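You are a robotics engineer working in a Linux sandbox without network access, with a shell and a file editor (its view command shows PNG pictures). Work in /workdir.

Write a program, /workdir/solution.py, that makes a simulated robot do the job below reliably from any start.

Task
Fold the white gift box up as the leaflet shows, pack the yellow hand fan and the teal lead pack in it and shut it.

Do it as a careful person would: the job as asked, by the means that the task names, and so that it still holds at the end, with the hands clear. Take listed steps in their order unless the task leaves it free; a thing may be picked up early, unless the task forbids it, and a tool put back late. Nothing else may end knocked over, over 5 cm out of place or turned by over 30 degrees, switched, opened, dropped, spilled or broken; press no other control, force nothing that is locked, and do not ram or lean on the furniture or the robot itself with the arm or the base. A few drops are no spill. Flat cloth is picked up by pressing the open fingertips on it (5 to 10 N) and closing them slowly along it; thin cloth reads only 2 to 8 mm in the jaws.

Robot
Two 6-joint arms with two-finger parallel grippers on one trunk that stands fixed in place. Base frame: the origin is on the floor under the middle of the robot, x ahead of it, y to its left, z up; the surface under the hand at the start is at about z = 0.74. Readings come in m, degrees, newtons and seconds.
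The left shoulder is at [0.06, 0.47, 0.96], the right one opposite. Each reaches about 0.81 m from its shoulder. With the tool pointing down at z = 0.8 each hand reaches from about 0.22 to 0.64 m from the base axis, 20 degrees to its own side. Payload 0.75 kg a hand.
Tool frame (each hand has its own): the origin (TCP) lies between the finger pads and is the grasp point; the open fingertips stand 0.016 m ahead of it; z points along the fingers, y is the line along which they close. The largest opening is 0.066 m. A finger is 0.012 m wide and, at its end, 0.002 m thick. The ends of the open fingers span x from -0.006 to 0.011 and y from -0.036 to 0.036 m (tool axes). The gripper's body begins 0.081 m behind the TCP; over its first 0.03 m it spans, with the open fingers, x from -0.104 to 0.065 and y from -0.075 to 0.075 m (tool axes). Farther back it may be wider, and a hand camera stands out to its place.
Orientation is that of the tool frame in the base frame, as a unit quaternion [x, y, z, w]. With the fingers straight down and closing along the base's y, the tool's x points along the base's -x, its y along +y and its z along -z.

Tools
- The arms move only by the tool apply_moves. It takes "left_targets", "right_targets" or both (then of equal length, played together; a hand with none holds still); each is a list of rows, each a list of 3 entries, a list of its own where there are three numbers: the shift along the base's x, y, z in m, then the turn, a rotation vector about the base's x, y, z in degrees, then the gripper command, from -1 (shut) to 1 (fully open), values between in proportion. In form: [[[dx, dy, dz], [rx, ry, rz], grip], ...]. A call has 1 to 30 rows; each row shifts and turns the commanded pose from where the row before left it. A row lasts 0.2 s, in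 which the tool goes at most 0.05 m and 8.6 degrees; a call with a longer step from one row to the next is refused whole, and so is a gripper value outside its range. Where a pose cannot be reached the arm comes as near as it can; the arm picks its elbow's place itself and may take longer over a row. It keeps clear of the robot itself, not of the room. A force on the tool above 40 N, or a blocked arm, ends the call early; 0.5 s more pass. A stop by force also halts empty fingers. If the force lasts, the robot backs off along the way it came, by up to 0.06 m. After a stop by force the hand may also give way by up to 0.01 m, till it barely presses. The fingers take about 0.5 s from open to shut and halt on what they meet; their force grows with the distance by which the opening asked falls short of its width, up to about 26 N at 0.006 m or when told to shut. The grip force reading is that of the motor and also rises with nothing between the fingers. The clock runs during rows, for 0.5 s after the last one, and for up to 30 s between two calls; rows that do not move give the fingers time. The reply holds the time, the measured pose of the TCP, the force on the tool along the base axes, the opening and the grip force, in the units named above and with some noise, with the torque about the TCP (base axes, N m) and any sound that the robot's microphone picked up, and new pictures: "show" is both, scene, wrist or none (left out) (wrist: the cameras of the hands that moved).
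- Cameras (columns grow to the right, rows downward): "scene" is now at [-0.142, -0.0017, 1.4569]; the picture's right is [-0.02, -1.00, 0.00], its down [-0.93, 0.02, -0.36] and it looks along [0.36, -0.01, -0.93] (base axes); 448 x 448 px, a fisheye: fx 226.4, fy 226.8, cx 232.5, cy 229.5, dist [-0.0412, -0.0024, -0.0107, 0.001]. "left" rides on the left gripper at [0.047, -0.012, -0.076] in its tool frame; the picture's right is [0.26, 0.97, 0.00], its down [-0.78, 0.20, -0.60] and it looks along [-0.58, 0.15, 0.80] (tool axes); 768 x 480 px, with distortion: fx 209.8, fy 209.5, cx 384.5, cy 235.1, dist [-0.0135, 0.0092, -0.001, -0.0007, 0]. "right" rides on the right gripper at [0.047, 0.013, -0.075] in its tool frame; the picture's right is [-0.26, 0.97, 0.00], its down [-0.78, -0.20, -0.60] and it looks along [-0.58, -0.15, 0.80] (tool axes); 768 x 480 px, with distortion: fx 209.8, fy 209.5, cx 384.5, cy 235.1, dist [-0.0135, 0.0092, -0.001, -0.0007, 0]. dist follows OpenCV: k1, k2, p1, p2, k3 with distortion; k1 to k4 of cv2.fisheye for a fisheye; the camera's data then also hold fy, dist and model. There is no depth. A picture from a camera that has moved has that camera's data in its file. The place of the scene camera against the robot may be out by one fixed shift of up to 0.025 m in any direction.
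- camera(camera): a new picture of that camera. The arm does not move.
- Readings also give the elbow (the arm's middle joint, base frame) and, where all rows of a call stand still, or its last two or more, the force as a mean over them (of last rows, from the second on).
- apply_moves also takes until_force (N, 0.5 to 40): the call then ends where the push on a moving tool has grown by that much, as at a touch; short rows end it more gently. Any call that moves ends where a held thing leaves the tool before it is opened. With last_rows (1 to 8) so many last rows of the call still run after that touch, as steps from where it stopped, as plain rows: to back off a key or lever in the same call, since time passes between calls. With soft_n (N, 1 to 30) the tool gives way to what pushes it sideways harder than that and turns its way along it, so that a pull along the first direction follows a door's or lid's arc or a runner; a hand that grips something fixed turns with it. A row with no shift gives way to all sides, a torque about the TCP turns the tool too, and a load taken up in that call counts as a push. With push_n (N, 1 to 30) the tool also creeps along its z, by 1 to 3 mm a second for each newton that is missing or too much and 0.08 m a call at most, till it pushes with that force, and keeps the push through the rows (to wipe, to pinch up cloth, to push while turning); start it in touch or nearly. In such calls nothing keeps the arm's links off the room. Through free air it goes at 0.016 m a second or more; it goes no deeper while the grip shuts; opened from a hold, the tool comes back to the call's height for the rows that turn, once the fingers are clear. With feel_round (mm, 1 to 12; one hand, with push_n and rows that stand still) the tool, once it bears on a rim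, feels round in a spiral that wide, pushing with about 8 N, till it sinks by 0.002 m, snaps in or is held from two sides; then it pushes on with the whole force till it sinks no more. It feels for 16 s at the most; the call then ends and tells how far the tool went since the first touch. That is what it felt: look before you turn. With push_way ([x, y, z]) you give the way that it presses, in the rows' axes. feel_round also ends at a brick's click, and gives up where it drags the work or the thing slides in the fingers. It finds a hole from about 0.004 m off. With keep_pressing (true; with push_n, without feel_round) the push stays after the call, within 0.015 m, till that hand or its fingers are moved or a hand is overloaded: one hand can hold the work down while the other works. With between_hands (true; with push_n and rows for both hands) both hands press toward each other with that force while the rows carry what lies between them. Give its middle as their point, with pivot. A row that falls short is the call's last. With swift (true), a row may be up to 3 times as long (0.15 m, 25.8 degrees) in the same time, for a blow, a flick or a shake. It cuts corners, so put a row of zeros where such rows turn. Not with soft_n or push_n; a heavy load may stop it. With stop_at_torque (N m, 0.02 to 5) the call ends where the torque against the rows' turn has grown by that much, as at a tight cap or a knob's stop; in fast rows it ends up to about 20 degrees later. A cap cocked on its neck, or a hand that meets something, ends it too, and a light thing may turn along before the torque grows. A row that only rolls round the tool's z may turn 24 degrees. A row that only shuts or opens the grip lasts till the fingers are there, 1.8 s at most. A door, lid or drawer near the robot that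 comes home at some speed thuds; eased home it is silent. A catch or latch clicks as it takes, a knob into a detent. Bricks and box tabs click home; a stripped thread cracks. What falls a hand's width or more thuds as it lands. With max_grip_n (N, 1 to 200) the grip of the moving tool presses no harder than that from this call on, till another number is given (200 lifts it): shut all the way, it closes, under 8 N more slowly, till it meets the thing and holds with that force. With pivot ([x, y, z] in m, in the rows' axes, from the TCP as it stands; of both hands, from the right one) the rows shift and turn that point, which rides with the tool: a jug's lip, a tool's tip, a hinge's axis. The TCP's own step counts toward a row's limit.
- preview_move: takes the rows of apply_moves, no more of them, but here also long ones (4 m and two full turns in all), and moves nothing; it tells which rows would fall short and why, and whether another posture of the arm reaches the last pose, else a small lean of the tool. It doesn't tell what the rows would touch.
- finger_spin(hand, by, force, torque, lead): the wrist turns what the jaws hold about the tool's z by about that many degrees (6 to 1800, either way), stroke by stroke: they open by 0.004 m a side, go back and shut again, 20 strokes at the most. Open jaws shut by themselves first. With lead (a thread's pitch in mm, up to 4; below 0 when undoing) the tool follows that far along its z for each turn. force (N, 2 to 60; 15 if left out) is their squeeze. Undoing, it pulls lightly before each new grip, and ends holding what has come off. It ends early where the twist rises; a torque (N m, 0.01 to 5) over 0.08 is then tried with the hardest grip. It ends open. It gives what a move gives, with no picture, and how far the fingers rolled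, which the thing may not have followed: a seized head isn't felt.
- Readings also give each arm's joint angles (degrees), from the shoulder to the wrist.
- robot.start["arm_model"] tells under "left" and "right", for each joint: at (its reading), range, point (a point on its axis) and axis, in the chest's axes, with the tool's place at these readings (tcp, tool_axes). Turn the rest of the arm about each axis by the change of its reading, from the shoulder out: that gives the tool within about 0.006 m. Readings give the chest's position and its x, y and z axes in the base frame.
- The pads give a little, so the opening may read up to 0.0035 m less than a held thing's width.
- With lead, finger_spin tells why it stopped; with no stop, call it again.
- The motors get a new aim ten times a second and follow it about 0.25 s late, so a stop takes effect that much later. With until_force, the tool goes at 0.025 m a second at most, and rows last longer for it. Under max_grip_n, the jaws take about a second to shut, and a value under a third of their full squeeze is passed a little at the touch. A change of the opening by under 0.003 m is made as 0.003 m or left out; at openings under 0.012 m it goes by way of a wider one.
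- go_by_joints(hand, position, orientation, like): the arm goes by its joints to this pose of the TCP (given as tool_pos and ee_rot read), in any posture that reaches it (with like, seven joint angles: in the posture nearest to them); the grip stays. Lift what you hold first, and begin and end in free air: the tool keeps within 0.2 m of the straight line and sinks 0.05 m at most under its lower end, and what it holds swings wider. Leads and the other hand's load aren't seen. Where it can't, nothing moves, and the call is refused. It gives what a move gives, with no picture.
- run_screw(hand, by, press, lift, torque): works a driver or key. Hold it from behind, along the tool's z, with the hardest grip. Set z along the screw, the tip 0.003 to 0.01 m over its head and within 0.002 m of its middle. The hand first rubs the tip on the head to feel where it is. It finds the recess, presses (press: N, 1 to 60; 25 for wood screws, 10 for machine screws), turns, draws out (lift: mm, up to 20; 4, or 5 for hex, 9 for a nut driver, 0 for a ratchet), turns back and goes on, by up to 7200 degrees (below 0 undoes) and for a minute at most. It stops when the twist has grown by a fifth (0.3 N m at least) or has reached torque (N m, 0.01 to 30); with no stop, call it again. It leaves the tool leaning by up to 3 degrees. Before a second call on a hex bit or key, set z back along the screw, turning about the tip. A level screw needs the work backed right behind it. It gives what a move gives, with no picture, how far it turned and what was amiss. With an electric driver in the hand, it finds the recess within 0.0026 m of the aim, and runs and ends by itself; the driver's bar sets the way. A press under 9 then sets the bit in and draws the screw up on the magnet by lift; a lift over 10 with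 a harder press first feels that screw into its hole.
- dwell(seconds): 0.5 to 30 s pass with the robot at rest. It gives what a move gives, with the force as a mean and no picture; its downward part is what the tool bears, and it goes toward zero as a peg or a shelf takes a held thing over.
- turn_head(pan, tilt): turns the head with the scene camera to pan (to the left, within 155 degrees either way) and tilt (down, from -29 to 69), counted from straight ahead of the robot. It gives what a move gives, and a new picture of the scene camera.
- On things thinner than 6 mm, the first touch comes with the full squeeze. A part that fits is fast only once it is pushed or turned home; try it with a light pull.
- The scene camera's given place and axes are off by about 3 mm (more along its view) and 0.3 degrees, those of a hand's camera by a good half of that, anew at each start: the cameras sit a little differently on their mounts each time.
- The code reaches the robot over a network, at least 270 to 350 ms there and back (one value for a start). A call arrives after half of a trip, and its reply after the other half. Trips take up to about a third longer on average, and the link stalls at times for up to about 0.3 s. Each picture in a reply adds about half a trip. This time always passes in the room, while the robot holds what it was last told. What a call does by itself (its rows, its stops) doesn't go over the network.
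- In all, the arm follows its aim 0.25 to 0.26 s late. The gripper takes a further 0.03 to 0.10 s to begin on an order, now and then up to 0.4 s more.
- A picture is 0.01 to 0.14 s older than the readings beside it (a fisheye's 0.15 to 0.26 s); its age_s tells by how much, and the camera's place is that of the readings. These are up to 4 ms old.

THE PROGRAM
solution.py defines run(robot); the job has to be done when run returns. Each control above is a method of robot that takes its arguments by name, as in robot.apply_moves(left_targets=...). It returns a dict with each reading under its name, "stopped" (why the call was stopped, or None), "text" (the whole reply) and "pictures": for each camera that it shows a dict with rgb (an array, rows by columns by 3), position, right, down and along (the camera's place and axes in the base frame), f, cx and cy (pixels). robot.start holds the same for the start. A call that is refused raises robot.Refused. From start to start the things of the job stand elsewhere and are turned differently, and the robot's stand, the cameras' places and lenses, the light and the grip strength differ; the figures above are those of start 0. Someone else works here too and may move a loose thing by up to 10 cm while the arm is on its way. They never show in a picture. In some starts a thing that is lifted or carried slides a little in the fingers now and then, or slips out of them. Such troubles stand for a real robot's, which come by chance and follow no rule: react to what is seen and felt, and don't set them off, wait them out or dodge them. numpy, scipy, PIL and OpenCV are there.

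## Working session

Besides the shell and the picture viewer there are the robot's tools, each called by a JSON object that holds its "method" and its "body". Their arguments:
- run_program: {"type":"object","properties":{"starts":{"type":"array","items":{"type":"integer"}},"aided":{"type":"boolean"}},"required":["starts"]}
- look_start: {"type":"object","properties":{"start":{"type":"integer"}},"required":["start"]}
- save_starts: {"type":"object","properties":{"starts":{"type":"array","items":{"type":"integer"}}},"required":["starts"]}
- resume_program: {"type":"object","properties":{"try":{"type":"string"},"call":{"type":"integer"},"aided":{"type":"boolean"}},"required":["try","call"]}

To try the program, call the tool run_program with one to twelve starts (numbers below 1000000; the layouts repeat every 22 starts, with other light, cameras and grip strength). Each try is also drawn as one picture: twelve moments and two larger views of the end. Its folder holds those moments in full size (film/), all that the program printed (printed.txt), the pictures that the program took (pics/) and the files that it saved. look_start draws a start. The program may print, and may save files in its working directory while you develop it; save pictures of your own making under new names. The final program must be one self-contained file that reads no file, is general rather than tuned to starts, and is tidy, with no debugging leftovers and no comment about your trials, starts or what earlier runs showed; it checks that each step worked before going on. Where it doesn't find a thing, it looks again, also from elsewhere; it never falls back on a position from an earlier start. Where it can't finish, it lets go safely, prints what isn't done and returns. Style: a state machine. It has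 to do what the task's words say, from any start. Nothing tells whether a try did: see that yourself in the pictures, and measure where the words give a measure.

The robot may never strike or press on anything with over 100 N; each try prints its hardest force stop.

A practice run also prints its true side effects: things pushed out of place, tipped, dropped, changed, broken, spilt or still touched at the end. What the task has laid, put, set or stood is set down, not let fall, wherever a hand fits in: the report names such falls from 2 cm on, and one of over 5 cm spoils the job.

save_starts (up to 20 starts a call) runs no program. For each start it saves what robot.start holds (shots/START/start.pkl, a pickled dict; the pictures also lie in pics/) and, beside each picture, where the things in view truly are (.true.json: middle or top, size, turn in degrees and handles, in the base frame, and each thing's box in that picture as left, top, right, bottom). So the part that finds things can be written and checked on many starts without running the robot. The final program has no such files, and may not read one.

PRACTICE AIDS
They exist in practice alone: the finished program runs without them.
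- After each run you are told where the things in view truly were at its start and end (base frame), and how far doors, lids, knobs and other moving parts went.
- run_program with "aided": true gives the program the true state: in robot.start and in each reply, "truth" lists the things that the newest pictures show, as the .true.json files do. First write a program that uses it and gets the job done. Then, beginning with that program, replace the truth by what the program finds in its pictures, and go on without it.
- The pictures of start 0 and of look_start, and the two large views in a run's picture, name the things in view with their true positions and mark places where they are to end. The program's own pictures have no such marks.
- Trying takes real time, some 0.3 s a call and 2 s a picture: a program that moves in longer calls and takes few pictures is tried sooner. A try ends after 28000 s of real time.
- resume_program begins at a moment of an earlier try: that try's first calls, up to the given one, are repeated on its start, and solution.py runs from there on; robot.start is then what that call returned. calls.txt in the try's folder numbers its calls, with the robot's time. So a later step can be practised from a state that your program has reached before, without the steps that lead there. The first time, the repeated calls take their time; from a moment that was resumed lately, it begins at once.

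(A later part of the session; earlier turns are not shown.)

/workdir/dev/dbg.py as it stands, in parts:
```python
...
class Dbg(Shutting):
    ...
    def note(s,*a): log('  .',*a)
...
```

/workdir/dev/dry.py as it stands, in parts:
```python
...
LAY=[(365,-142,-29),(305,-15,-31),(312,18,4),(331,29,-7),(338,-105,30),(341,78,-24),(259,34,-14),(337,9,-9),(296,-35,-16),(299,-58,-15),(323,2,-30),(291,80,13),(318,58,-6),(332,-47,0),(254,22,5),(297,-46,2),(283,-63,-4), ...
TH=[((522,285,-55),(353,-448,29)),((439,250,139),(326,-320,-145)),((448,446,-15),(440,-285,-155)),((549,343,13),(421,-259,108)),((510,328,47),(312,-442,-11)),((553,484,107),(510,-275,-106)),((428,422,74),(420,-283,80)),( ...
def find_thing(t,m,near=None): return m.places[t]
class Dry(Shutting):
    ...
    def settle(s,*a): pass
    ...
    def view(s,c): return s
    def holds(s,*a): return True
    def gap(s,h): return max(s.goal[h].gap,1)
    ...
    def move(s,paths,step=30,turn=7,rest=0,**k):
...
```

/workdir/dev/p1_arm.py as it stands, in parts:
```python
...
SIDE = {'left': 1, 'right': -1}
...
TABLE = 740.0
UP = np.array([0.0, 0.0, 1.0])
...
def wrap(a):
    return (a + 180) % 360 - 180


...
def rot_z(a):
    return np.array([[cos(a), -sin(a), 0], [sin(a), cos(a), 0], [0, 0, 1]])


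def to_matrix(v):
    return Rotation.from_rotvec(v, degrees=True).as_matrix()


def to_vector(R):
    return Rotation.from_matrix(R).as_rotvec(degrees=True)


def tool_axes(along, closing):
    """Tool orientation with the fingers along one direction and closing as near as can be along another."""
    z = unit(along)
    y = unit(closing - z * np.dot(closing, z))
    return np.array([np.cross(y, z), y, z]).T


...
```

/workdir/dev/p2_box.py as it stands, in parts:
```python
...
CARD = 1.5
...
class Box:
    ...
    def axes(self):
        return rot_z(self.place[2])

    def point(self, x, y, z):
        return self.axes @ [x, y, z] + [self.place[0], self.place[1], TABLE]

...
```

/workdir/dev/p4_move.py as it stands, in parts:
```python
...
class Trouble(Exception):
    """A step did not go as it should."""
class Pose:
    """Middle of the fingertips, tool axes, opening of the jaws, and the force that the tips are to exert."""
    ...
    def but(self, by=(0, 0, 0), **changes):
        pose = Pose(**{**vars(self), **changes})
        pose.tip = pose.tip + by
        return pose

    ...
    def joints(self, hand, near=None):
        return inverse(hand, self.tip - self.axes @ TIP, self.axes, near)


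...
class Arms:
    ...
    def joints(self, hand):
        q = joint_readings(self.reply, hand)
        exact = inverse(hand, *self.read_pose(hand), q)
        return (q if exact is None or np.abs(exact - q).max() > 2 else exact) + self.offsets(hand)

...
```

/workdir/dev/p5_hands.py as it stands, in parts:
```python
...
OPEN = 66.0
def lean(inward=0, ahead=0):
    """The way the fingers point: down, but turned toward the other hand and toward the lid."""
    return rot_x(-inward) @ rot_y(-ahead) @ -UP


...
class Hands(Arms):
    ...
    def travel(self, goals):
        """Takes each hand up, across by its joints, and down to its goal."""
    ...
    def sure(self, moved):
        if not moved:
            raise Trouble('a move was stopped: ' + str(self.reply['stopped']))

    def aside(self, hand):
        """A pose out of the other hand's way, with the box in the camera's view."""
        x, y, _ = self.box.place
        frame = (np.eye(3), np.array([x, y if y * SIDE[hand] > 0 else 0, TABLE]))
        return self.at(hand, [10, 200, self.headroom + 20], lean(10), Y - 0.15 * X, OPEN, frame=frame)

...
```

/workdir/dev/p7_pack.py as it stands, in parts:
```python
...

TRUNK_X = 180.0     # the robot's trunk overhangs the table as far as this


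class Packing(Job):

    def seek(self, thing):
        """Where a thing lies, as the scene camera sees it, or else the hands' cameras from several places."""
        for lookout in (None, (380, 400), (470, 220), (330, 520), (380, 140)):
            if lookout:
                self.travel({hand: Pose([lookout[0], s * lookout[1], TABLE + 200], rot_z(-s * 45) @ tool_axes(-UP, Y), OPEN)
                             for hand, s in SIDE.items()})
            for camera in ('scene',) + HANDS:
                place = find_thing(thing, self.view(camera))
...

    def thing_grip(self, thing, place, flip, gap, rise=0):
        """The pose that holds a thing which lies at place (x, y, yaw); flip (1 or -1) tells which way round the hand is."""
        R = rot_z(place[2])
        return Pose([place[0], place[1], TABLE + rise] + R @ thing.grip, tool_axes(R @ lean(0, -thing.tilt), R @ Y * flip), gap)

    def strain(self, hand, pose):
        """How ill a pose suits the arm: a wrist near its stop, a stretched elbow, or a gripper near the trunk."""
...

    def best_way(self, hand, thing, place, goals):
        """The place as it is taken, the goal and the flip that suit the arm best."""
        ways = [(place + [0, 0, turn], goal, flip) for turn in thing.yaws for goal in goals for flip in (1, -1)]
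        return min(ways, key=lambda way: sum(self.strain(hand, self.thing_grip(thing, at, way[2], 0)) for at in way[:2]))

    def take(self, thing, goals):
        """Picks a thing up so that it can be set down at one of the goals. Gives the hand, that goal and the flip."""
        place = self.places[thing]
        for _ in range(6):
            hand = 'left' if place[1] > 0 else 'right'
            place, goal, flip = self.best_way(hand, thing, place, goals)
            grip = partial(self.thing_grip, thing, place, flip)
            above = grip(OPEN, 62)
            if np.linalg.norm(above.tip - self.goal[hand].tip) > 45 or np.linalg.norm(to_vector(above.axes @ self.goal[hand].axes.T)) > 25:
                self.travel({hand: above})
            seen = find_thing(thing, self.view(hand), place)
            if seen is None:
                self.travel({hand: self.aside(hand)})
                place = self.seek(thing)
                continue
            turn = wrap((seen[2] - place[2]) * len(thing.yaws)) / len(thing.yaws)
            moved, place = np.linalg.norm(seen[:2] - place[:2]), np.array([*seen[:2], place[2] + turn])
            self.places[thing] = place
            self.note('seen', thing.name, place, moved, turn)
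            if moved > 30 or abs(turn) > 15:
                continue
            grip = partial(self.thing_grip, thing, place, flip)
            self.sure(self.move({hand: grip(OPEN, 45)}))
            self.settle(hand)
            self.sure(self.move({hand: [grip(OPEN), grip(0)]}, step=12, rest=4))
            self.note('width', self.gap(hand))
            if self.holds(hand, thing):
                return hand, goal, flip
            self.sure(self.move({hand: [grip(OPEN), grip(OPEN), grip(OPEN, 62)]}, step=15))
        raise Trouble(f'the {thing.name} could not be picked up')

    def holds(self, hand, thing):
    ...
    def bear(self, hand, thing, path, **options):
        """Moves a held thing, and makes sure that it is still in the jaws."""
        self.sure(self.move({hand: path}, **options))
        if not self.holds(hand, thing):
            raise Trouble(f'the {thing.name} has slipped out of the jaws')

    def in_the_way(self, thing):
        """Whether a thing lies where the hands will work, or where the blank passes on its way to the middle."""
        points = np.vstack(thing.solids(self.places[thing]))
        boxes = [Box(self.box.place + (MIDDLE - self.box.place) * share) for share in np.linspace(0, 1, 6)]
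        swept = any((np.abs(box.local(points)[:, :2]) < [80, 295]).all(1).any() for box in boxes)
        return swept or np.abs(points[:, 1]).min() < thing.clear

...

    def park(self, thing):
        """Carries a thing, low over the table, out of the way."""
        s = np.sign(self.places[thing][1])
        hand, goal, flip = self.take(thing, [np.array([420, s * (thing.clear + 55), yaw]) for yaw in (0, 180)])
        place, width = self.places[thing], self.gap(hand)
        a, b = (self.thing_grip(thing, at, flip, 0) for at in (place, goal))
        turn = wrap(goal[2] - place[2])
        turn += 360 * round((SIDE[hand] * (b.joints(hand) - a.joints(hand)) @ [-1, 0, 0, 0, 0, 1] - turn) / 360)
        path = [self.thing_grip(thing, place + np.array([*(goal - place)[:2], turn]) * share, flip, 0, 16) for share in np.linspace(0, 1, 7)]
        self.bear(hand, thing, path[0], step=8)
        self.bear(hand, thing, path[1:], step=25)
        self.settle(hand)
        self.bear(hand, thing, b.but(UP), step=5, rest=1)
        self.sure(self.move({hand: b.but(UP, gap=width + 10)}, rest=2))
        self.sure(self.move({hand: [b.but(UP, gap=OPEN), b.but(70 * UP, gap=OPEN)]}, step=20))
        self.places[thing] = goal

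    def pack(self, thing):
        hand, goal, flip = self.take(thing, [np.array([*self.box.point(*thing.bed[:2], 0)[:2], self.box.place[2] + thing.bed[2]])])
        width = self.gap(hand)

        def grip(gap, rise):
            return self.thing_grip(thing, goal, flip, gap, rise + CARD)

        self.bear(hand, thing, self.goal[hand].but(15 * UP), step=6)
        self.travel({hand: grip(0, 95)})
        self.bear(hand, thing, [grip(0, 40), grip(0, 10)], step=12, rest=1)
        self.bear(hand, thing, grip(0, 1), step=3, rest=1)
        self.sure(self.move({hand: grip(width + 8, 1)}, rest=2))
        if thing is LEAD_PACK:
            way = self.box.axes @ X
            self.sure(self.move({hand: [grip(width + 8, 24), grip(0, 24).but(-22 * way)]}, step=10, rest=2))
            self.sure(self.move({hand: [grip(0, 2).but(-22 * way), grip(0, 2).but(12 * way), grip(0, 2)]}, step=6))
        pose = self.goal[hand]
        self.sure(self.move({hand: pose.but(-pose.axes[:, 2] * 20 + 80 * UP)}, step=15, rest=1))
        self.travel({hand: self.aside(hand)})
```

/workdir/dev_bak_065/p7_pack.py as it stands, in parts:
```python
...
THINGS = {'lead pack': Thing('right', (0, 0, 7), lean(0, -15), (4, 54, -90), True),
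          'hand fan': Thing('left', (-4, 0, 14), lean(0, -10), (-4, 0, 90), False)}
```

View /workdir/v.png

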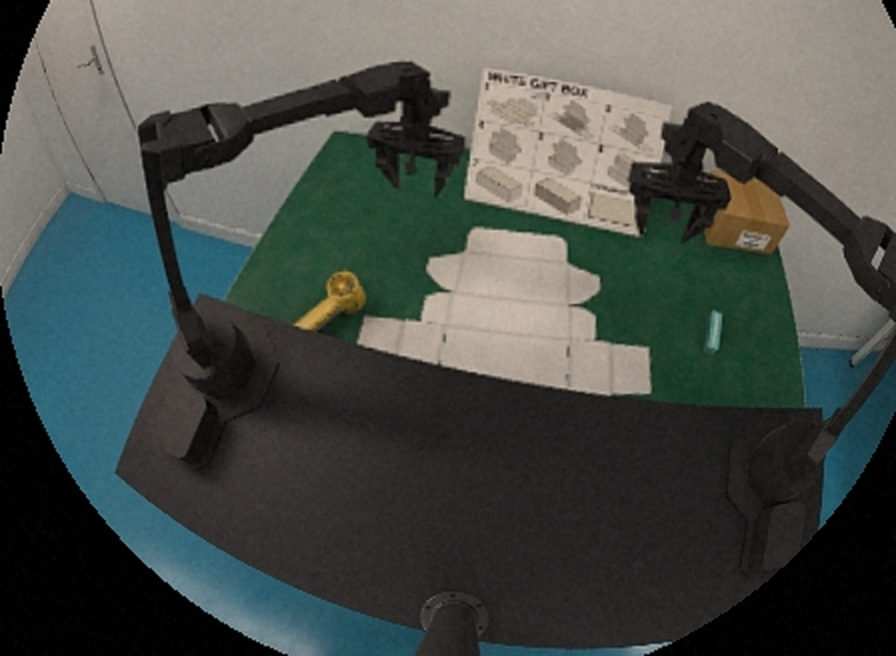

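```bash
cd /workdir; python3 - <<'E'
p='dev/p7_pack.py'; s=open(p).read()
a=s.index("    def thing_grip"); b=s.index("    def holds")
s=s[:a]+'''    def best_way(self, hand, thing, place, goals):
        """Of the ways to hold a thing and the goals to set it down at, those that suit the arm best."""
        ways = [(Grip(thing, flip, rot_z(-place[2] - turn) @ Y * away), place + [0, 0, turn], goal)
                for turn in thing.yaws for flip in (1, -1) for away in (0, 12, 22) for goal in goals]
        return min(ways, key=lambda way: 3 * np.linalg.norm(way[0].leaning) + sum(strain(hand, way[0].pose(at, OPEN)) for at in way[1:]))

    def take(self, thing, goals):
        """Picks a thing up so that it can be set down at one of the goals. Gives the hand, its grip and that goal."""
        place = self.places[thing]
        for _ in range(6):
            hand = 'left' if place[1] > 0 else 'right'
            grip, place, goal = self.best_way(hand, thing, place, goals)
            above = grip.pose(place, OPEN, 62)
            if np.linalg.norm(above.tip - self.goal[hand].tip) > 45 or np.linalg.norm(to_vector(above.axes @ self.goal[hand].axes.T)) > 25:
                self.travel({hand: above})
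            seen = find_thing(thing, self.view(hand), place)
            if seen is None:
                self.travel({hand: self.aside(hand)})
                place = self.seek(thing)
                continue
            turn = wrap((seen[2] - place[2]) * len(thing.yaws)) / len(thing.yaws)
            moved, place = np.linalg.norm(seen[:2] - place[:2]), np.array([*seen[:2], place[2] + turn])
            self.places[thing] = place
            self.note('seen', thing.name, place, moved, turn)
            if moved > 30 or abs(turn) > 15:
                continue
            self.sure(self.move({hand: grip.pose(place, OPEN, 45)}))
            self.settle(hand)
            self.sure(self.move({hand: [grip.pose(place, thing.width + 26), grip.pose(place)]}, step=12, rest=4))
            self.note('width', self.gap(hand))
            if self.holds(hand, thing):
                return hand, grip, goal
            self.sure(self.move({hand: [grip.pose(place, OPEN, rise) for rise in (0, 0, 62)]}, step=15))
        raise Trouble(f'the {thing.name} could not be picked up')

'''+s[b:]
s=s.replace('''class Packing(Job):
''','''def strain(hand, pose):
    """How ill a pose suits the arm: a wrist near its stop or straight, a stretched elbow, or a gripper near the trunk."""
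    q = pose.joints(hand)
    if q is None:
        return 1000
    corners = pose.tip + GRIPPER_CORNERS @ pose.axes.T
    room = np.hypot(np.maximum(corners[:, 0] - TRUNK_X, 0), np.maximum(corners[:, 2] - TRUNK_Z, 0)).min()
    return abs(q[5]) / 10 + 5 * np.maximum([2 * (abs(q[5]) - 160), 45 - q[2], 18 - q[4], 2 * (26 - room)], 0).sum()


class Grip:
    """A way to hold a thing: which way round the hand is (flip, 1 or -1), and how it leans (a turn in the thing's frame)."""

    def __init__(self, thing, flip, leaning):
        self.leaning = leaning
        self.axes = to_matrix(leaning) @ tool_axes(lean(0, -thing.tilt), Y * flip)
        self.tip = thing.grip + 25 * abs(self.axes[2, 1]) * UP

    def pose(self, place, gap=0, rise=0):
        R = rot_z(place[2])
        return Pose([place[0], place[1], TABLE + rise] + R @ self.tip, R @ self.axes, gap)


class Packing(Job):
''')
s=s.replace("TRUNK_X = 180.0     # the robot's trunk overhangs the table as far as this","""TRUNK_X, TRUNK_Z = 180.0, 830.0     # the edge of the robot's trunk, which overhangs the table
GRIPPER_CORNERS = np.array([(x, s * y, -z) for s in (1, -1) for x, y, z in (
    (-104, 22, 104), (65, 22, 88), (-33, 75, 94), (28, 75, 94), (-32, 56, 66), (32, 56, 66))])""")
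a=s.index("    def park(")
s=s[:a]+'''    def park(self, thing):
        """Carries a thing, low over the table, out of the way."""
        s = np.sign(self.places[thing][1])
        hand, grip, goal = self.take(thing, [np.array([420, s * (thing.clear + 55), yaw]) for yaw in (0, 180)])
        place, width = self.places[thing], self.gap(hand)
        turn = wrap(goal[2] - place[2])
        turned = SIDE[hand] * (grip.pose(goal).joints(hand) - grip.pose(place).joints(hand)) @ [-1, 0, 0, 0, 0, 1]
        way = np.array([*(goal - place)[:2], turn + 360 * round((turned - turn) / 360)])
        self.bear(hand, thing, grip.pose(place, 0, 16), step=8)
        self.bear(hand, thing, [grip.pose(place + way * share, 0, 16) for share in np.linspace(0, 1, 7)[1:]], step=25)
        self.settle(hand)
        self.bear(hand, thing, grip.pose(goal, 0, 1), step=5, rest=1)
        self.sure(self.move({hand: grip.pose(goal, width + 10, 1)}, rest=2))
        self.sure(self.move({hand: [grip.pose(goal, OPEN, 1), grip.pose(goal, OPEN, 70)]}, step=20))
        self.places[thing] = goal

    def pack(self, thing):
        hand, grip, goal = self.take(thing, [np.array([*self.box.point(*thing.bed[:2], 0)[:2], self.box.place[2] + thing.bed[2]])])
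        width = self.gap(hand)

        def at(gap, rise):
            return grip.pose(goal, gap, rise + CARD)

        self.bear(hand, thing, self.goal[hand].but(15 * UP), step=6)
        self.travel({hand: at(0, 95)})
        self.bear(hand, thing, [at(0, 40), at(0, 10)], step=12, rest=1)
        self.bear(hand, thing, at(0, 1), step=3, rest=1)
        self.sure(self.move({hand: at(width + 8, 1)}, rest=2))
        if thing is LEAD_PACK:
            way = self.box.axes @ X
            self.sure(self.move({hand: [at(width + 8, 24), at(0, 24).but(-22 * way)]}, step=10, rest=2))
            self.sure(self.move({hand: [at(0, 2).but(-22 * way), at(0, 2).but(12 * way), at(0, 2)]}, step=6))
        pose = self.goal[hand]
        self.sure(self.move({hand: pose.but(-pose.axes[:, 2] * 20 + 80 * UP)}, step=15, rest=1))
        self.travel({hand: self.aside(hand)})


'''
s=s.replace("return swept or np.abs(points[:, 1]).min() < thing.clear","return swept or np.abs(points[:, 1]).min() < thing.clear or self.places[thing][0] < TRUNK_X + 130")
open(p,'w').write(s)
E
dev/dall 1,4,9,10,14,20,21 clear_table; cat > dev/t6.py <<'E'
exec(open('/workdir/dev/dry.py').read().split("if __name__=='__main__':\n    a=sys")[0])
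for i,place in enumerate(LAY):
    m=Dry(place); m.mute=True; m.places=dict(zip((HAND_FAN,LEAD_PACK),np.array(TH[i],float))); o=[]
    for t in THINGS:
        h='left' if m.places[t][1]>0 else 'right'
        if m.in_the_way(t):
            s=np.sign(m.places[t][1]); g,p,goal=m.best_way(h,t,m.places[t],[np.array([420, s * (t.clear + 55), yaw]) for yaw in (0, 180)])
            o.append('park %d %d>%d spin %d>%d'%(np.linalg.norm(g.leaning),p[2],goal[2],g.pose(p).joints(h)[5],g.pose(goal).joints(h)[5])); m.places[t]=goal
        g,p,goal=m.best_way(h,t,m.places[t],[np.array([390+t.bed[0],t.bed[1],t.bed[2]])])
        o.append('pack %d spin %d>%d q2 %d |'%(np.linalg.norm(g.leaning),g.pose(p).joints(h)[5],g.pose(goal).joints(h)[5],g.pose(goal).joints(h)[2]))
    print(i,*o)
E
python3 dev/t6.py
```

```text
1 (305, -15, -31)
4 (338, -105, 30)
9 (299, -58, -15)
10 (323, 2, -30)
14 (254, 22, 5)
20 (282, -70, -24)
21 (286, -5, -23)
0 pack 0 spin -15>139 q2 49 | park 0 -55>0 spin -28>1 pack 0 spin 1>139 q2 63 |
1 park 0 35>0 spin -3>10 pack 0 spin 31>-39 q2 46 | park 0 139>180 spin -14>3 pack 0 spin 3>-40 q2 62 |
2 park 0 25>0 spin 0>10 pack 0 spin 31>-39 q2 46 | pack 0 spin -9>139 q2 63 |
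3 park 0 108>0 spin -57>10 pack 0 spin 31>-39 q2 46 | park 0 13>0 spin 24>1 pack 0 spin 1>139 q2 63 |
4 pack 0 spin 9>139 q2 49 | park 0 47>0 spin 55>1 pack 0 spin 1>139 q2 63 |
5 park 0 74>0 spin -40>10 pack 0 spin 31>-39 q2 46 | park 0 107>180 spin -85>3 pack 0 spin 3>-40 q2 62 |
6 park 0 80>0 spin -38>10 pack 0 spin 31>-39 q2 46 | park 0 74>0 spin 64>1 pack 0 spin 1>139 q2 63 |
7 park 0 92>0 spin -48>10 pack 0 spin 31>-39 q2 46 | park 0 -92>0 spin -64>1 pack 0 spin 1>139 q2 63 |
8 park 0 28>0 spin -6>10 pack 0 spin 31>-39 q2 46 | park 0 90>0 spin 80>1 pack 0 spin 1>139 q2 63 |
9 park 0 64>0 spin -36>10 pack 0 spin 31>-39 q2 46 | park 0 -67>0 spin -31>1 pack 0 spin 1>139 q2 63 |
10 park 0 -33>0 spin 35>10 pack 0 spin 31>-39 q2 46 | park 0 154>180 spin -20>3 pack 0 spin 3>-40 q2 62 |
11 park 0 34>0 spin -2>10 pack 0 spin 31>-39 q2 46 | park 0 113>180 spin -69>3 pack 0 spin 3>-40 q2 62 |
12 park 0 241>180 spin -42>31 pack 0 spin 31>-39 q2 46 | park 0 13>0 spin 20>1 pack 0 spin 1>139 q2 63 |
13 park 0 77>0 spin -44>10 pack 0 spin 31>-39 q2 46 | park 0 -12>0 spin 12>1 pack 0 spin 1>139 q2 63 |
14 pack 0 spin 16>139 q2 49 | park 22 147>180 spin -26>-13 pack 0 spin 3>-40 q2 62 |
15 pack 0 spin 63>-39 q2 46 | park 0 -79>0 spin -49>1 pack 0 spin 1>139 q2 63 |
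16 park 0 -14>0 spin 25>10 pack 0 spin 31>-39 q2 46 | park 0 -58>0 spin -27>1 pack 0 spin 1>139 q2 63 |
17 park 0 69>0 spin -32>10 pack 0 spin 31>-39 q2 46 | park 0 -45>0 spin -24>1 pack 0 spin 1>139 q2 63 |
18 park 0 107>0 spin -62>10 pack 0 spin 31>-39 q2 46 | park 0 -149>180 spin 49>3 pack 0 spin 3>-40 q2 62 |
19 pack 0 spin 24>139 q2 49 | park 0 126>180 spin -47>3 pack 0 spin 3>-40 q2 62 |
20 park 0 -70>0 spin 46>10 pack 0 spin 31>-39 q2 46 | park 0 -71>0 spin -46>1 pack 0 spin 1>139 q2 63 |
21 pack 0 spin 102>-39 q2 46 | park 0 110>0 spin 88>1 pack 0 spin 1>139 q2 63 |
```

```bash
cd /workdir; sed -i 's/    def holds(s,\*a): return True/    def holds(s,*a): return True\n    def roof_angles(s,h): return 128,120/' dev/dry.py; timeout 300 python3 dev/dry.py 0 "_clear_table,_wings,back_wall,front_wall,ears('back'),ears('front'),squeeze_front_ears,side('left';True),side('right';False),pack(LEAD_PACK),pack(HAND_FAN),swing_lid,tuck_flap" | cut -c1-200; ./mr b1
```

```text
0 (365, -142, -29)
  38 back_wall {lcam/left wing: 0.0, rrail/right wing: 3.5}
  39 back_wall {left singular: 15, rrail/right wing: 3.5}
  40 back_wall {rrail/right wing: 3.5}
  41 back_wall {rrail/right wing: 3.5}
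  42 back_wall {rrail/right wing: 3.5}
  43 back_wall {rrail/right wing: 3.5}
  44 back_wall {rrail/right wing: 3.5}
  45 back_wall {rrail/right wing: 3.5}
  49 back_wall {rrail/right wing: 1.2}
  50 back_wall {rrail/right wing: 1.2}
  51 back_wall {rrail/right wing: 1.2}
  57 release_wi<back_wall {left stretched: 29}
  59 travel<hold {lf-1/back: 0.0, lf-1/lid: 0.0}
  60 hold<front_wall {ld405/left wing: 4.9}
  61 travel<scoop {ld405/left wing: 4.9}
  62 scoop<front_wall {ld405/left wing: 4.9}
  63 scoop<front_wall {ld405/left wing: 4.9}
  64 scoop<front_wall {Lcam/Rf+1: 18.9, ld405/left wing: 4.9}
  65 scoop<front_wall {ld405/left wing: 4.9}
  66 front_wall {Lcam/Rcam: 19.0, ld405/left wing: 4.9}
  67 front_wall {Lcam/Rcam: 19.0, ld405/left wing: 4.9}
  68 front_wall {Lcam/Rcam: 19.0, ld405/left wing: 4.9}
  69 front_wall {ld405/left wing: 4.9}
  70 travel<front_wall {ld405/left wing: 4.9}
  71 let_go<front_wall {lf-1/back: 0.0, lf-1/lid: 0.0}
  74 ears {lrail/left wing: 0.1, rrail/right wing: 0.1}
time 546
```

{"method": "run_program", "body": {"starts": [0,1,3,4,5,14], "aided": true}}

```text
start 0: the program ran to its end; ended at 278 s after 115 calls; force stops 0; side effects: gift box right front ear is still touched; gift box left front ear is still touched; picture: runs/066_start0/film.png
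truly, at the start (base frame, m): white gift box middle [0.365, -0.142, 0.741], turned -119.0 degrees; yellow hand fan middle [0.522, 0.285, 0.774], turned -55.0 degrees; white gift box inside top [0.369, -0.144, 0.742], turned -119.0 degrees; teal lead pack middle [0.353, -0.448, 0.751], turned 29.0 degrees; white gift box right outer wall middle [0.289, -0.278, 0.741], turned to -0.0 degrees (shut 90.0, open 0.0); white gift box right back ear middle [0.374, -0.307, 0.741], turned to 0.0 degrees (shut 90.0, open 0.0); white gift box right wall top middle [0.269, -0.312, 0.741], turned to 0.0 degrees (shut 90.0, open 0.0); white gift box back wall middle [0.445, -0.187, 0.741], turned to -0.0 degrees (shut 90.0, open 0.0); white gift box left front ear middle [0.356, 0.024, 0.741], turned to -0.0 degrees (shut 90.0, open 0.0); white gift box right front ear middle [0.219, -0.22, 0.741], turned to -0.0 degrees (shut 90.0, open 0.0); white gift box front wall middle [0.286, -0.097, 0.741], turned to -0.0 degrees (shut 90.0, open 0.0); white gift box right inner wall middle [0.25, -0.347, 0.741], turned to 0.0 degrees (shut 90.0, open 0.0); white gift box right lid wing middle [0.455, -0.351, 0.741], turned to 0.0 degrees (shut 90.0, open 0.0); white gift box lid middle [0.523, -0.231, 0.741], turned to -0.0 degrees (shut 90.0, open 0.0); white gift box left outer wall middle [0.442, -0.006, 0.741], turned to -0.0 degrees (shut 90.0, open 0.0); white gift box left wall top middle [0.462, 0.029, 0.741], turned to 0.0 degrees (shut 90.0, open 0.0)
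truly, at the end (base frame, m): white gift box middle [0.381, -0.003, 0.742], turned -87.0 degrees; yellow hand fan middle [0.414, 0.457, 0.778], turned 1.0 degrees; white gift box inside top [0.385, -0.003, 0.743], turned -87.0 degrees; teal lead pack middle [0.353, -0.448, 0.751], turned 29.0 degrees; white gift box right front ear middle [0.352, -0.106, 0.778], turned to 126.9 degrees (shut 90.0, open 0.0); white gift box left front ear middle [0.342, 0.118, 0.779], turned to 71.3 degrees (shut 90.0, open 0.0); white gift box left back ear middle [0.413, 0.119, 0.782], turned to 79.6 degrees (shut 90.0, open 0.0); white gift box left outer wall middle [0.372, 0.153, 0.743], turned to 0.1 degrees (shut 90.0, open 0.0); white gift box right back ear middle [0.427, -0.12, 0.781], turned to 81.2 degrees (shut 90.0, open 0.0); white gift box right outer wall middle [0.39, -0.159, 0.741], turned to 0.3 degrees (shut 90.0, open 0.0); white gift box left wall top middle [0.37, 0.193, 0.743], turned to -0.0 degrees (shut 90.0, open 0.0); white gift box front wall middle [0.327, -0.006, 0.78], turned to 88.0 degrees (shut 90.0, open 0.0); white gift box right wall top middle [0.393, -0.198, 0.742], turned to 0.1 degrees (shut 90.0, open 0.0); white gift box left inner wall middle [0.367, 0.232, 0.743], turned to -0.0 degrees (shut 90.0, open 0.0); white gift box back wall middle [0.443, 0.001, 0.778], turned to 77.1 degrees (shut 90.0, open 0.0); white gift box left lid wing middle [0.501, 0.12, 0.833], turned to 79.1 degrees (shut 90.0, open 0.0)
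truly, parts that move: white gift box right outer wall turns from 90 (shut) to 0 (open) degrees: -0 at the start, -0.1 to 1.6 on the way, 0.3 at the end; white gift box right back ear turns from 90 (shut) to 0 (open) degrees: 0 at the start, -73.8 to 154.5 on the way, 81.2 at the end; white gift box right wall top turns from 90 (shut) to 0 (open) degrees: 0 at the start, 0 to 0.4 on the way, 0.1 at the end; white gift box back wall turns from 90 (shut) to 0 (open) degrees: -0 at the start, -0 to 165.2 on the way, 77.1 at the end; white gift box left front ear turns from 90 (shut) to 0 (open) degrees: -0 at the start, -76.5 to 132.6 on the way, 71.3 at the end; white gift box right front ear turns from 90 (shut) to 0 (open) degrees: -0 at the start, -76.5 to 126.9 on the way, 126.9 at the end; white gift box front wall turns from 90 (shut) to 0 (open) degrees: -0 at the start, -0 to 164 on the way, 88 at the end; white gift box right inner wall turns from 90 (shut) to 0 (open) degrees: 0 at the start, 0 to 0.3 on the way, 0.1 at the end
<run_path>.Trouble: a move was stopped: None ['body:1445', 'stage:1432', 'ears:1037', 'sure:827']
n115 real 399 (381, -3, 3.0, 1) back=77 front=88 lbe=80 lfe=71 lw=79 lid=-90 rbe=81 rfe=127 rw=90

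start 1: the program ran to its end; ended at 450 s after 185 calls; force stops 0; side effects: gift box right back ear is still touched; picture: runs/066_start1/film.png
truly, at the start (base frame, m): white gift box middle [0.305, -0.015, 0.741], turned -121.0 degrees; yellow hand fan middle [0.439, 0.25, 0.774], turned 139.0 degrees; white gift box inside top [0.308, -0.017, 0.742], turned -121.0 degrees; teal lead pack middle [0.326, -0.32, 0.751], turned -145.0 degrees; white gift box left outer wall middle [0.385, 0.119, 0.741], turned to 0.0 degrees (shut 90.0, open 0.0); white gift box left wall top middle [0.405, 0.153, 0.741], turned to -0.0 degrees (shut 90.0, open 0.0); white gift box left back ear middle [0.453, 0.059, 0.741], turned to 0.0 degrees (shut 90.0, open 0.0); white gift box left inner wall middle [0.425, 0.187, 0.741], turned to -0.0 degrees (shut 90.0, open 0.0); white gift box left front ear middle [0.3, 0.15, 0.741], turned to -0.0 degrees (shut 90.0, open 0.0); white gift box left lid wing middle [0.531, 0.011, 0.741], turned to 0.0 degrees (shut 90.0, open 0.0); white gift box back wall middle [0.383, -0.062, 0.741], turned to -0.0 degrees (shut 90.0, open 0.0); white gift box front wall middle [0.227, 0.031, 0.741], turned to -0.0 degrees (shut 90.0, open 0.0); white gift box lid middle [0.46, -0.108, 0.741], turned to -0.0 degrees (shut 90.0, open 0.0); white gift box right back ear middle [0.31, -0.181, 0.741], turned to 0.0 degrees (shut 90.0, open 0.0); white gift box right lid wing middle [0.39, -0.227, 0.741], turned to 0.0 degrees (shut 90.0, open 0.0); white gift box right outer wall middle [0.225, -0.149, 0.741], turned to -0.0 degrees (shut 90.0, open 0.0)
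truly, at the end (base frame, m): white gift box middle [0.372, 0.036, 0.742], turned -90.0 degrees; yellow hand fan middle [0.416, 0.462, 0.774], turned 180.0 degrees; white gift box inside top [0.376, 0.036, 0.743], turned -90.0 degrees; teal lead pack middle [0.43, -0.369, 0.751], turned -180.0 degrees; white gift box left outer wall middle [0.372, 0.154, 0.78], turned to 89.8 degrees (shut 90.0, open 0.0); white gift box left inner wall middle [0.372, 0.149, 0.782], turned to 101.2 degrees (shut 90.0, open 0.0); white gift box right back ear middle [0.402, -0.081, 0.776], turned to 88.4 degrees (shut 90.0, open 0.0); white gift box left front ear middle [0.341, 0.152, 0.779], turned to 89.5 degrees (shut 90.0, open 0.0); white gift box left back ear middle [0.401, 0.152, 0.778], turned to 89.5 degrees (shut 90.0, open 0.0); white gift box left wall top middle [0.372, 0.152, 0.818], turned to 78.1 degrees (shut 90.0, open 0.0); white gift box right front ear middle [0.341, -0.084, 0.778], turned to 81.0 degrees (shut 90.0, open 0.0); white gift box right outer wall middle [0.373, -0.12, 0.741], turned to 0.4 degrees (shut 90.0, open 0.0); white gift box right lid wing middle [0.472, -0.08, 0.851], turned to 77.9 degrees (shut 90.0, open 0.0); white gift box right wall top middle [0.373, -0.16, 0.741], turned to 0.0 degrees (shut 90.0, open 0.0); white gift box left lid wing middle [0.472, 0.15, 0.853], turned to 80.8 degrees (shut 90.0, open 0.0); white gift box back wall middle [0.425, 0.036, 0.779], turned to 91.1 degrees (shut 90.0, open 0.0)
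truly, parts that move: white gift box left outer wall turns from 90 (shut) to 0 (open) degrees: 0 at the start, -0.1 to 90.3 on the way, 89.8 at the end; white gift box left wall top turns from 90 (shut) to 0 (open) degrees: -0 at the start, -3.7 to 93.8 on the way, 78.1 at the end; white gift box left back ear turns from 90 (shut) to 0 (open) degrees: 0 at the start, -42.5 to 152.3 on the way, 89.5 at the end; white gift box left inner wall turns from 90 (shut) to 0 (open) degrees: -0 at the start, -0.6 to 108.2 on the way, 101.2 at the end; white gift box left front ear turns from 90 (shut) to 0 (open) degrees: -0 at the start, -74.8 to 166.5 on the way, 89.5 at the end; white gift box left lid wing turns from 90 (shut) to 0 (open) degrees: 0 at the start, 0 to 172 on the way, 80.8 at the end; white gift box back wall turns from 90 (shut) to 0 (open) degrees: -0 at the start, -0 to 156.8 on the way, 91.1 at the end; white gift box front wall turns from 90 (shut) to 0 (open) degrees: -0 at the start, -0 to 163.5 on the way, 87.7 at the end
<run_path>.Trouble: the left side wall did not click ['body:1446', 'stage:1432', 'side:1128', 'seat_side:1121']
n185 real 633 (372, 36, 0.0, 0) back=91 front=88 lbe=90 lfe=90 li=101 lo=90 lt=78 lw=81 lid=-82 rbe=88 rfe=81 rw=78

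start 3: the program ran to its end; ended at 394 s after 164 calls; force stops 1, the hardest at 40 N; side effects: gift box is still touched; gift box left roll is still touched; gift box left inner is still touched; picture: runs/066_start3/film.png
truly, at the start (base frame, m): white gift box middle [0.331, 0.029, 0.741], turned -97.0 degrees; yellow hand fan middle [0.549, 0.343, 0.774], turned 13.0 degrees; white gift box inside top [0.335, 0.029, 0.742], turned -97.0 degrees; teal lead pack middle [0.421, -0.259, 0.751], turned 108.0 degrees; white gift box right outer wall middle [0.311, -0.126, 0.741], turned to -0.0 degrees (shut 90.0, open 0.0); white gift box right wall top middle [0.306, -0.165, 0.741], turned to 0.0 degrees (shut 90.0, open 0.0); white gift box left inner wall middle [0.361, 0.262, 0.741], turned to 0.0 degrees (shut 90.0, open 0.0); white gift box right back ear middle [0.402, -0.121, 0.741], turned to 0.0 degrees (shut 90.0, open 0.0); white gift box right inner wall middle [0.301, -0.204, 0.741], turned to 0.0 degrees (shut 90.0, open 0.0); white gift box left wall top middle [0.356, 0.223, 0.741], turned to 0.0 degrees (shut 90.0, open 0.0); white gift box left back ear middle [0.438, 0.156, 0.741], turned to 0.0 degrees (shut 90.0, open 0.0); white gift box right front ear middle [0.225, -0.098, 0.741], turned to -0.0 degrees (shut 90.0, open 0.0); white gift box left lid wing middle [0.528, 0.143, 0.741], turned to 0.0 degrees (shut 90.0, open 0.0); white gift box left outer wall middle [0.351, 0.184, 0.741], turned to -0.0 degrees (shut 90.0, open 0.0); white gift box right lid wing middle [0.493, -0.131, 0.741], turned to 0.0 degrees (shut 90.0, open 0.0); white gift box back wall middle [0.422, 0.017, 0.741], turned to -0.0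 degrees (shut 90.0, open 0.0)
truly, at the end (base frame, m): white gift box middle [0.384, 0.014, 0.741], turned -90.0 degrees; yellow hand fan middle [0.415, 0.455, 0.778], turned 1.0 degrees; white gift box inside top [0.388, 0.014, 0.742], turned -90.0 degrees; teal lead pack middle [0.419, -0.377, 0.751], turned 0.0 degrees; white gift box left wall top middle [0.383, 0.147, 0.817], turned to 3.2 degrees (shut 90.0, open 0.0); white gift box left inner wall middle [0.383, 0.138, 0.855], turned to 21.8 degrees (shut 90.0, open 0.0); white gift box left outer wall middle [0.383, 0.139, 0.778], turned to 78.9 degrees (shut 90.0, open 0.0); white gift box left back ear middle [0.426, 0.132, 0.783], turned to 85.3 degrees (shut 90.0, open 0.0); white gift box left front ear middle [0.353, 0.13, 0.777], turned to 88.7 degrees (shut 90.0, open 0.0); white gift box right front ear middle [0.353, -0.103, 0.777], turned to 87.4 degrees (shut 90.0, open 0.0); white gift box front wall middle [0.329, 0.013, 0.778], turned to 88.8 degrees (shut 90.0, open 0.0); white gift box right back ear middle [0.427, -0.106, 0.782], turned to 80.3 degrees (shut 90.0, open 0.0); white gift box back wall middle [0.449, 0.014, 0.777], turned to 71.2 degrees (shut 90.0, open 0.0); white gift box right outer wall middle [0.384, -0.142, 0.741], turned to 0.2 degrees (shut 90.0, open 0.0); white gift box lid middle [0.512, 0.014, 0.801], turned to -83.6 degrees (shut 90.0, open 0.0); white gift box right lid wing middle [0.519, -0.101, 0.828], turned to 79.3 degrees (shut 90.0, open 0.0)
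truly, parts that move: white gift box right outer wall turns from 90 (shut) to 0 (open) degrees: -0 at the start, -0.1 to 2 on the way, 0.2 at the end; white gift box right wall top turns from 90 (shut) to 0 (open) degrees: 0 at the start, -0.1 to 0.8 on the way, 0.1 at the end; white gift box left inner wall turns from 90 (shut) to 0 (open) degrees: 0 at the start, -0.3 to 77.8 on the way, 21.8 at the end; white gift box right back ear turns from 90 (shut) to 0 (open) degrees: 0 at the start, -39 to 153.3 on the way, 80.3 at the end; white gift box right inner wall turns from 90 (shut) to 0 (open) degrees: 0 at the start, 0 to 0.7 on the way, 0.3 at the end; white gift box left wall top turns from 90 (shut) to 0 (open) degrees: 0 at the start, -1.2 to 16.3 on the way, 3.2 at the end; white gift box left back ear turns from 90 (shut) to 0 (open) degrees: 0 at the start, -39 to 154.2 on the way, 85.3 at the end; white gift box right front ear turns from 90 (shut) to 0 (open) degrees: -0 at the start, -74.2 to 161.4 on the way, 87.4 at the end
<run_path>.Trouble: a move was stopped: stopped in row 2 (left hand): the force on the tool passed its limit at 40 N (the readings are from after the stop); the commanded pose is now the measured one ['body:1446', 'stage:1432', 'side:1126', 'crease_side:1074', 'sure:827']
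n164 real 562 (384, 14, 0.0, 0) back=71 front=89 lbe=85 lfe=89 li=22 lo=78 lt=3 lw=81 lid=-84 rbe=80 rfe=87 rw=79

start 4: the program ran to its end; ended at 294 s after 121 calls; force stops 0; side effects: gift box right front ear is still touched; gift box left front ear is still touched; picture: runs/066_start4/film.png
truly, at the start (base frame, m): white gift box middle [0.338, -0.105, 0.741], turned -60.0 degrees; yellow hand fan middle [0.51, 0.328, 0.774], turned 47.0 degrees; white gift box inside top [0.342, -0.103, 0.742], turned -60.0 degrees; teal lead pack middle [0.312, -0.442, 0.751], turned -11.0 degrees; white gift box left back ear middle [0.345, 0.06, 0.741], turned to 0.0 degrees (shut 90.0, open 0.0); white gift box left lid wing middle [0.425, 0.105, 0.741], turned to 0.0 degrees (shut 90.0, open 0.0); white gift box left outer wall middle [0.26, 0.029, 0.741], turned to -0.0 degrees (shut 90.0, open 0.0); white gift box left wall top middle [0.24, 0.064, 0.741], turned to 0.0 degrees (shut 90.0, open 0.0); white gift box back wall middle [0.417, -0.059, 0.741], turned to -0.0 degrees (shut 90.0, open 0.0); white gift box left inner wall middle [0.22, 0.098, 0.741], turned to 0.0 degrees (shut 90.0, open 0.0); white gift box lid middle [0.495, -0.014, 0.741], turned to -0.0 degrees (shut 90.0, open 0.0); white gift box right inner wall middle [0.457, -0.308, 0.741], turned to 0.0 degrees (shut 90.0, open 0.0); white gift box right wall top middle [0.437, -0.274, 0.741], turned to 0.0 degrees (shut 90.0, open 0.0); white gift box right outer wall middle [0.417, -0.24, 0.741], turned to -0.0 degrees (shut 90.0, open 0.0); white gift box right front ear middle [0.332, -0.271, 0.741], turned to -0.0 degrees (shut 90.0, open 0.0); white gift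 box tuck flap middle [0.569, 0.03, 0.741], turned to -0.0 degrees (shut 90.0, open 0.0)
truly, at the end (base frame, m): white gift box middle [0.385, -0.013, 0.742], turned -88.0 degrees; yellow hand fan middle [0.419, 0.453, 0.778], turned 0.0 degrees; white gift box inside top [0.389, -0.012, 0.743], turned -88.0 degrees; teal lead pack middle [0.312, -0.442, 0.751], turned -11.0 degrees; white gift box right front ear middle [0.354, -0.115, 0.779], turned to 127.4 degrees (shut 90.0, open 0.0); white gift box left front ear middle [0.348, 0.11, 0.779], turned to 70.3 degrees (shut 90.0, open 0.0); white gift box left back ear middle [0.419, 0.108, 0.782], turned to 80.8 degrees (shut 90.0, open 0.0); white gift box right back ear middle [0.428, -0.131, 0.781], turned to 80.8 degrees (shut 90.0, open 0.0); white gift box left outer wall middle [0.379, 0.143, 0.742], turned to 0.1 degrees (shut 90.0, open 0.0); white gift box right outer wall middle [0.391, -0.168, 0.742], turned to 0.2 degrees (shut 90.0, open 0.0); white gift box left wall top middle [0.378, 0.183, 0.743], turned to 0.1 degrees (shut 90.0, open 0.0); white gift box front wall middle [0.331, -0.015, 0.78], turned to 87.7 degrees (shut 90.0, open 0.0); white gift box right wall top middle [0.393, -0.208, 0.742], turned to -0.0 degrees (shut 90.0, open 0.0); white gift box left inner wall middle [0.376, 0.222, 0.743], turned to 0.1 degrees (shut 90.0, open 0.0); white gift box back wall middle [0.447, -0.01, 0.778], turned to 77.9 degrees (shut 90.0, open 0.0); white gift box left lid wing middle [0.508, 0.103, 0.833], turned to 87.3 degrees (shut 90.0, open 0.0)
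truly, parts that move: white gift box left back ear turns from 90 (shut) to 0 (open) degrees: 0 at the start, -72.5 to 153 on the way, 80.8 at the end; white gift box left lid wing turns from 90 (shut) to 0 (open) degrees: 0 at the start, 0 to 172 on the way, 87.3 at the end; white gift box left outer wall turns from 90 (shut) to 0 (open) degrees: -0 at the start, -0 to 1.5 on the way, 0.1 at the end; white gift box left wall top turns from 90 (shut) to 0 (open) degrees: 0 at the start, 0 to 0.3 on the way, 0.1 at the end; white gift box back wall turns from 90 (shut) to 0 (open) degrees: -0 at the start, -0 to 164.8 on the way, 77.9 at the end; white gift box left inner wall turns from 90 (shut) to 0 (open) degrees: 0 at the start, 0 to 0.3 on the way, 0.1 at the end; white gift box lid turns from 90 (shut) to 0 (open) degrees: -0 at the start, -140 to 1.3 on the way, -89.6 at the end; white gift box right inner wall turns from 90 (shut) to 0 (open) degrees: 0 at the start, -0.1 to 0.1 on the way, -0 at the end
<run_path>.Trouble: a move was stopped: None ['body:1445', 'stage:1432', 'ears:1037', 'sure:827']
n121 real 412 (385, -13, 2.0, 1) back=78 front=88 lbe=81 lfe=70 lw=87 lid=-90 rbe=81 rfe=127 rw=82

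start 5: the program ran to its end; ended at 470 s after 192 calls; force stops 0; side effects: gift box right back ear is still touched; picture: runs/066_start5/film.png
truly, at the start (base frame, m): white gift box middle [0.341, 0.078, 0.741], turned -114.0 degrees; yellow hand fan middle [0.553, 0.484, 0.774], turned 107.0 degrees; white gift box inside top [0.344, 0.076, 0.742], turned -114.0 degrees; teal lead pack middle [0.51, -0.275, 0.751], turned -106.0 degrees; white gift box right back ear middle [0.366, -0.086, 0.741], turned to 0.0 degrees (shut 90.0, open 0.0); white gift box right outer wall middle [0.278, -0.065, 0.741], turned to -0.0 degrees (shut 90.0, open 0.0); white gift box right wall top middle [0.262, -0.101, 0.741], turned to 0.0 degrees (shut 90.0, open 0.0); white gift box right inner wall middle [0.246, -0.137, 0.741], turned to 0.0 degrees (shut 90.0, open 0.0); white gift box right lid wing middle [0.45, -0.122, 0.741], turned to 0.0 degrees (shut 90.0, open 0.0); white gift box back wall middle [0.424, 0.041, 0.741], turned to -0.0 degrees (shut 90.0, open 0.0); white gift box right front ear middle [0.203, -0.014, 0.741], turned to -0.0 degrees (shut 90.0, open 0.0); white gift box lid middle [0.506, 0.005, 0.741], turned to -0.0 degrees (shut 90.0, open 0.0); white gift box front wall middle [0.258, 0.114, 0.741], turned to -0.0 degrees (shut 90.0, open 0.0); white gift box tuck flap middle [0.586, -0.03, 0.741], turned to -0.0 degrees (shut 90.0, open 0.0); white gift box left back ear middle [0.479, 0.17, 0.741], turned to 0.0 degrees (shut 90.0, open 0.0); white gift box left lid wing middle [0.562, 0.131, 0.741], turned to 0.0 degrees (shut 90.0, open 0.0)
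truly, at the end (base frame, m): white gift box middle [0.373, -0.018, 0.741], turned -82.0 degrees; yellow hand fan middle [0.416, 0.454, 0.778], turned -180.0 degrees; white gift box inside top [0.377, -0.018, 0.742], turned -82.0 degrees; teal lead pack middle [0.412, -0.376, 0.751], turned 180.0 degrees; white gift box left inner wall middle [0.356, 0.094, 0.781], turned to 104.8 degrees (shut 90.0, open 0.0); white gift box left outer wall middle [0.356, 0.099, 0.779], turned to 89.8 degrees (shut 90.0, open 0.0); white gift box left back ear middle [0.385, 0.101, 0.777], turned to 89.5 degrees (shut 90.0, open 0.0); white gift box left wall top middle [0.356, 0.096, 0.817], turned to 74.6 degrees (shut 90.0, open 0.0); white gift box right back ear middle [0.418, -0.129, 0.776], turned to 90.3 degrees (shut 90.0, open 0.0); white gift box left front ear middle [0.325, 0.092, 0.779], turned to 89.5 degrees (shut 90.0, open 0.0); white gift box right front ear middle [0.358, -0.139, 0.778], turned to 88.1 degrees (shut 90.0, open 0.0); white gift box right outer wall middle [0.395, -0.173, 0.741], turned to 0.5 degrees (shut 90.0, open 0.0); white gift box right lid wing middle [0.489, -0.113, 0.849], turned to 90.3 degrees (shut 90.0, open 0.0); white gift box right wall top middle [0.401, -0.212, 0.741], turned to -0.0 degrees (shut 90.0, open 0.0); white gift box left lid wing middle [0.457, 0.109, 0.849], turned to 80.9 degrees (shut 90.0, open 0.0); white gift box back wall middle [0.425, -0.011, 0.779], turned to 91.1 degrees (shut 90.0, open 0.0)
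truly, parts that move: white gift box right back ear turns from 90 (shut) to 0 (open) degrees: 0 at the start, -73.3 to 152.1 on the way, 90.3 at the end; white gift box right outer wall turns from 90 (shut) to 0 (open) degrees: -0 at the start, -0.1 to 1.2 on the way, 0.5 at the end; white gift box right wall top turns from 90 (shut) to 0 (open) degrees: 0 at the start, 0 to 0.3 on the way, -0 at the end; white gift box right inner wall turns from 90 (shut) to 0 (open) degrees: 0 at the start, -0.1 to 0.2 on the way, 0 at the end; white gift box right lid wing turns from 90 (shut) to 0 (open) degrees: 0 at the start, 0 to 172 on the way, 90.3 at the end; white gift box back wall turns from 90 (shut) to 0 (open) degrees: -0 at the start, -0 to 164.8 on the way, 91.1 at the end; white gift box right front ear turns from 90 (shut) to 0 (open) degrees: -0 at the start, -75.4 to 166.5 on the way, 88.1 at the end; white gift box lid turns from 90 (shut) to 0 (open) degrees: -0 at the start, -140 to 0.1 on the way, -85.9 at the end
<run_path>.Trouble: the left side wall did not click ['body:1446', 'stage:1432', 'side:1128', 'seat_side:1121']
n192 real 642 (373, -18, 8.0, 0) back=91 front=87 lbe=90 lfe=90 li=105 lo=90 lt=75 lw=81 lid=-86 rbe=90 rfe=88 rw=90

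start 14: the program ran to its end; ended at 647 s after 274 calls; force stops 0; side effects: none; picture: runs/066_start14/film.png
truly, at the start (base frame, m): white gift box middle [0.254, 0.022, 0.741], turned -85.0 degrees; yellow hand fan middle [0.25, 0.371, 0.774], turned 147.0 degrees; white gift box inside top [0.258, 0.022, 0.742], turned -85.0 degrees; teal lead pack middle [0.374, -0.389, 0.751], turned -11.0 degrees; white gift box left lid wing middle [0.422, 0.175, 0.741], turned to 0.0 degrees (shut 90.0, open 0.0); white gift box left back ear middle [0.331, 0.169, 0.741], turned to 0.0 degrees (shut 90.0, open 0.0); white gift box right back ear middle [0.355, -0.11, 0.741], turned to 0.0 degrees (shut 90.0, open 0.0); white gift box right lid wing middle [0.446, -0.1, 0.741], turned to 0.0 degrees (shut 90.0, open 0.0); white gift box right wall top middle [0.271, -0.173, 0.741], turned to 0.0 degrees (shut 90.0, open 0.0); white gift box right inner wall middle [0.275, -0.213, 0.741], turned to 0.0 degrees (shut 90.0, open 0.0); white gift box right outer wall middle [0.268, -0.134, 0.741], turned to -0.0 degrees (shut 90.0, open 0.0); white gift box lid middle [0.434, 0.037, 0.741], turned to -0.0 degrees (shut 90.0, open 0.0); white gift box left outer wall middle [0.24, 0.177, 0.741], turned to -0.0 degrees (shut 90.0, open 0.0); white gift box left inner wall middle [0.233, 0.256, 0.741], turned to 0.0 degrees (shut 90.0, open 0.0); white gift box back wall middle [0.345, 0.03, 0.741], turned to -0.0 degrees (shut 90.0, open 0.0); white gift box tuck flap middle [0.521, 0.045, 0.741], turned to -0.0 degrees (shut 90.0, open 0.0)
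truly, at the end (base frame, m): white gift box middle [0.381, 0.0, 0.741], turned -83.0 degrees; yellow hand fan middle [0.379, 0.001, 0.778], turned 95.0 degrees; teal lead pack middle [0.404, 0.066, 0.753], turned -74.0 degrees; white gift box right wall top middle [0.394, -0.115, 0.816], turned to 96.2 degrees (shut 90.0, open 0.0); white gift box front wall middle [0.328, -0.006, 0.778], turned to 89.5 degrees (shut 90.0, open 0.0); white gift box right front ear middle [0.365, -0.119, 0.777], turned to 89.5 degrees (shut 90.0, open 0.0); white gift box right outer wall middle [0.395, -0.118, 0.779], turned to 89.7 degrees (shut 90.0, open 0.0); white gift box right inner wall middle [0.394, -0.113, 0.779], turned to 83.7 degrees (shut 90.0, open 0.0); white gift box right lid wing middle [0.441, -0.108, 0.875], turned to 81.3 degrees (shut 90.0, open 0.0); white gift box lid middle [0.454, 0.009, 0.865], turned to -21.2 degrees (shut 90.0, open 0.0); white gift box tuck flap middle [0.442, 0.007, 0.928], turned to 86.5 degrees (shut 90.0, open 0.0); white gift box back wall middle [0.435, 0.006, 0.779], turned to 89.6 degrees (shut 90.0, open 0.0); white gift box left wall top middle [0.368, 0.116, 0.816], turned to 93.4 degrees (shut 90.0, open 0.0); white gift box left lid wing middle [0.415, 0.115, 0.875], turned to 88.9 degrees (shut 90.0, open 0.0); white gift box left inner wall middle [0.368, 0.113, 0.779], turned to 86.1 degrees (shut 90.0, open 0.0); white gift box left front ear middle [0.338, 0.112, 0.777], turned to 89.5 degrees (shut 90.0, open 0.0)
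truly, parts that move: white gift box left lid wing turns from 90 (shut) to 0 (open) degrees: 0 at the start, 0 to 172 on the way, 88.9 at the end; white gift box left back ear turns from 90 (shut) to 0 (open) degrees: 0 at the start, -71.4 to 151.3 on the way, 89.5 at the end; white gift box right back ear turns from 90 (shut) to 0 (open) degrees: 0 at the start, -71.4 to 152.5 on the way, 89.5 at the end; white gift box right lid wing turns from 90 (shut) to 0 (open) degrees: 0 at the start, 0 to 172 on the way, 81.3 at the end; white gift box right wall top turns from 90 (shut) to 0 (open) degrees: 0 at the start, -1.8 to 97.8 on the way, 96.2 at the end; white gift box right inner wall turns from 90 (shut) to 0 (open) degrees: 0 at the start, -0.3 to 98.2 on the way, 83.7 at the end; white gift box right outer wall turns from 90 (shut) to 0 (open) degrees: -0 at the start, -0.1 to 90.3 on the way, 89.7 at the end; white gift box lid turns from 90 (shut) to 0 (open) degrees: -0 at the start, -140 to 17.4 on the way, -21.2 at the end
<run_path>.Trouble: a move was stopped: None ['body:1446', 'stage:1432', 'tuck_flap:1361', 'sure:827']
n274 real 977 (381, 0, 7.0, 0) back=90 flap=86 front=90 lbe=90 lfe=90 li=86 lo=90 lt=93 lw=89 lid=-21 rbe=90 rfe=90 ri=84 ro=90 rt=96 rw=81
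```

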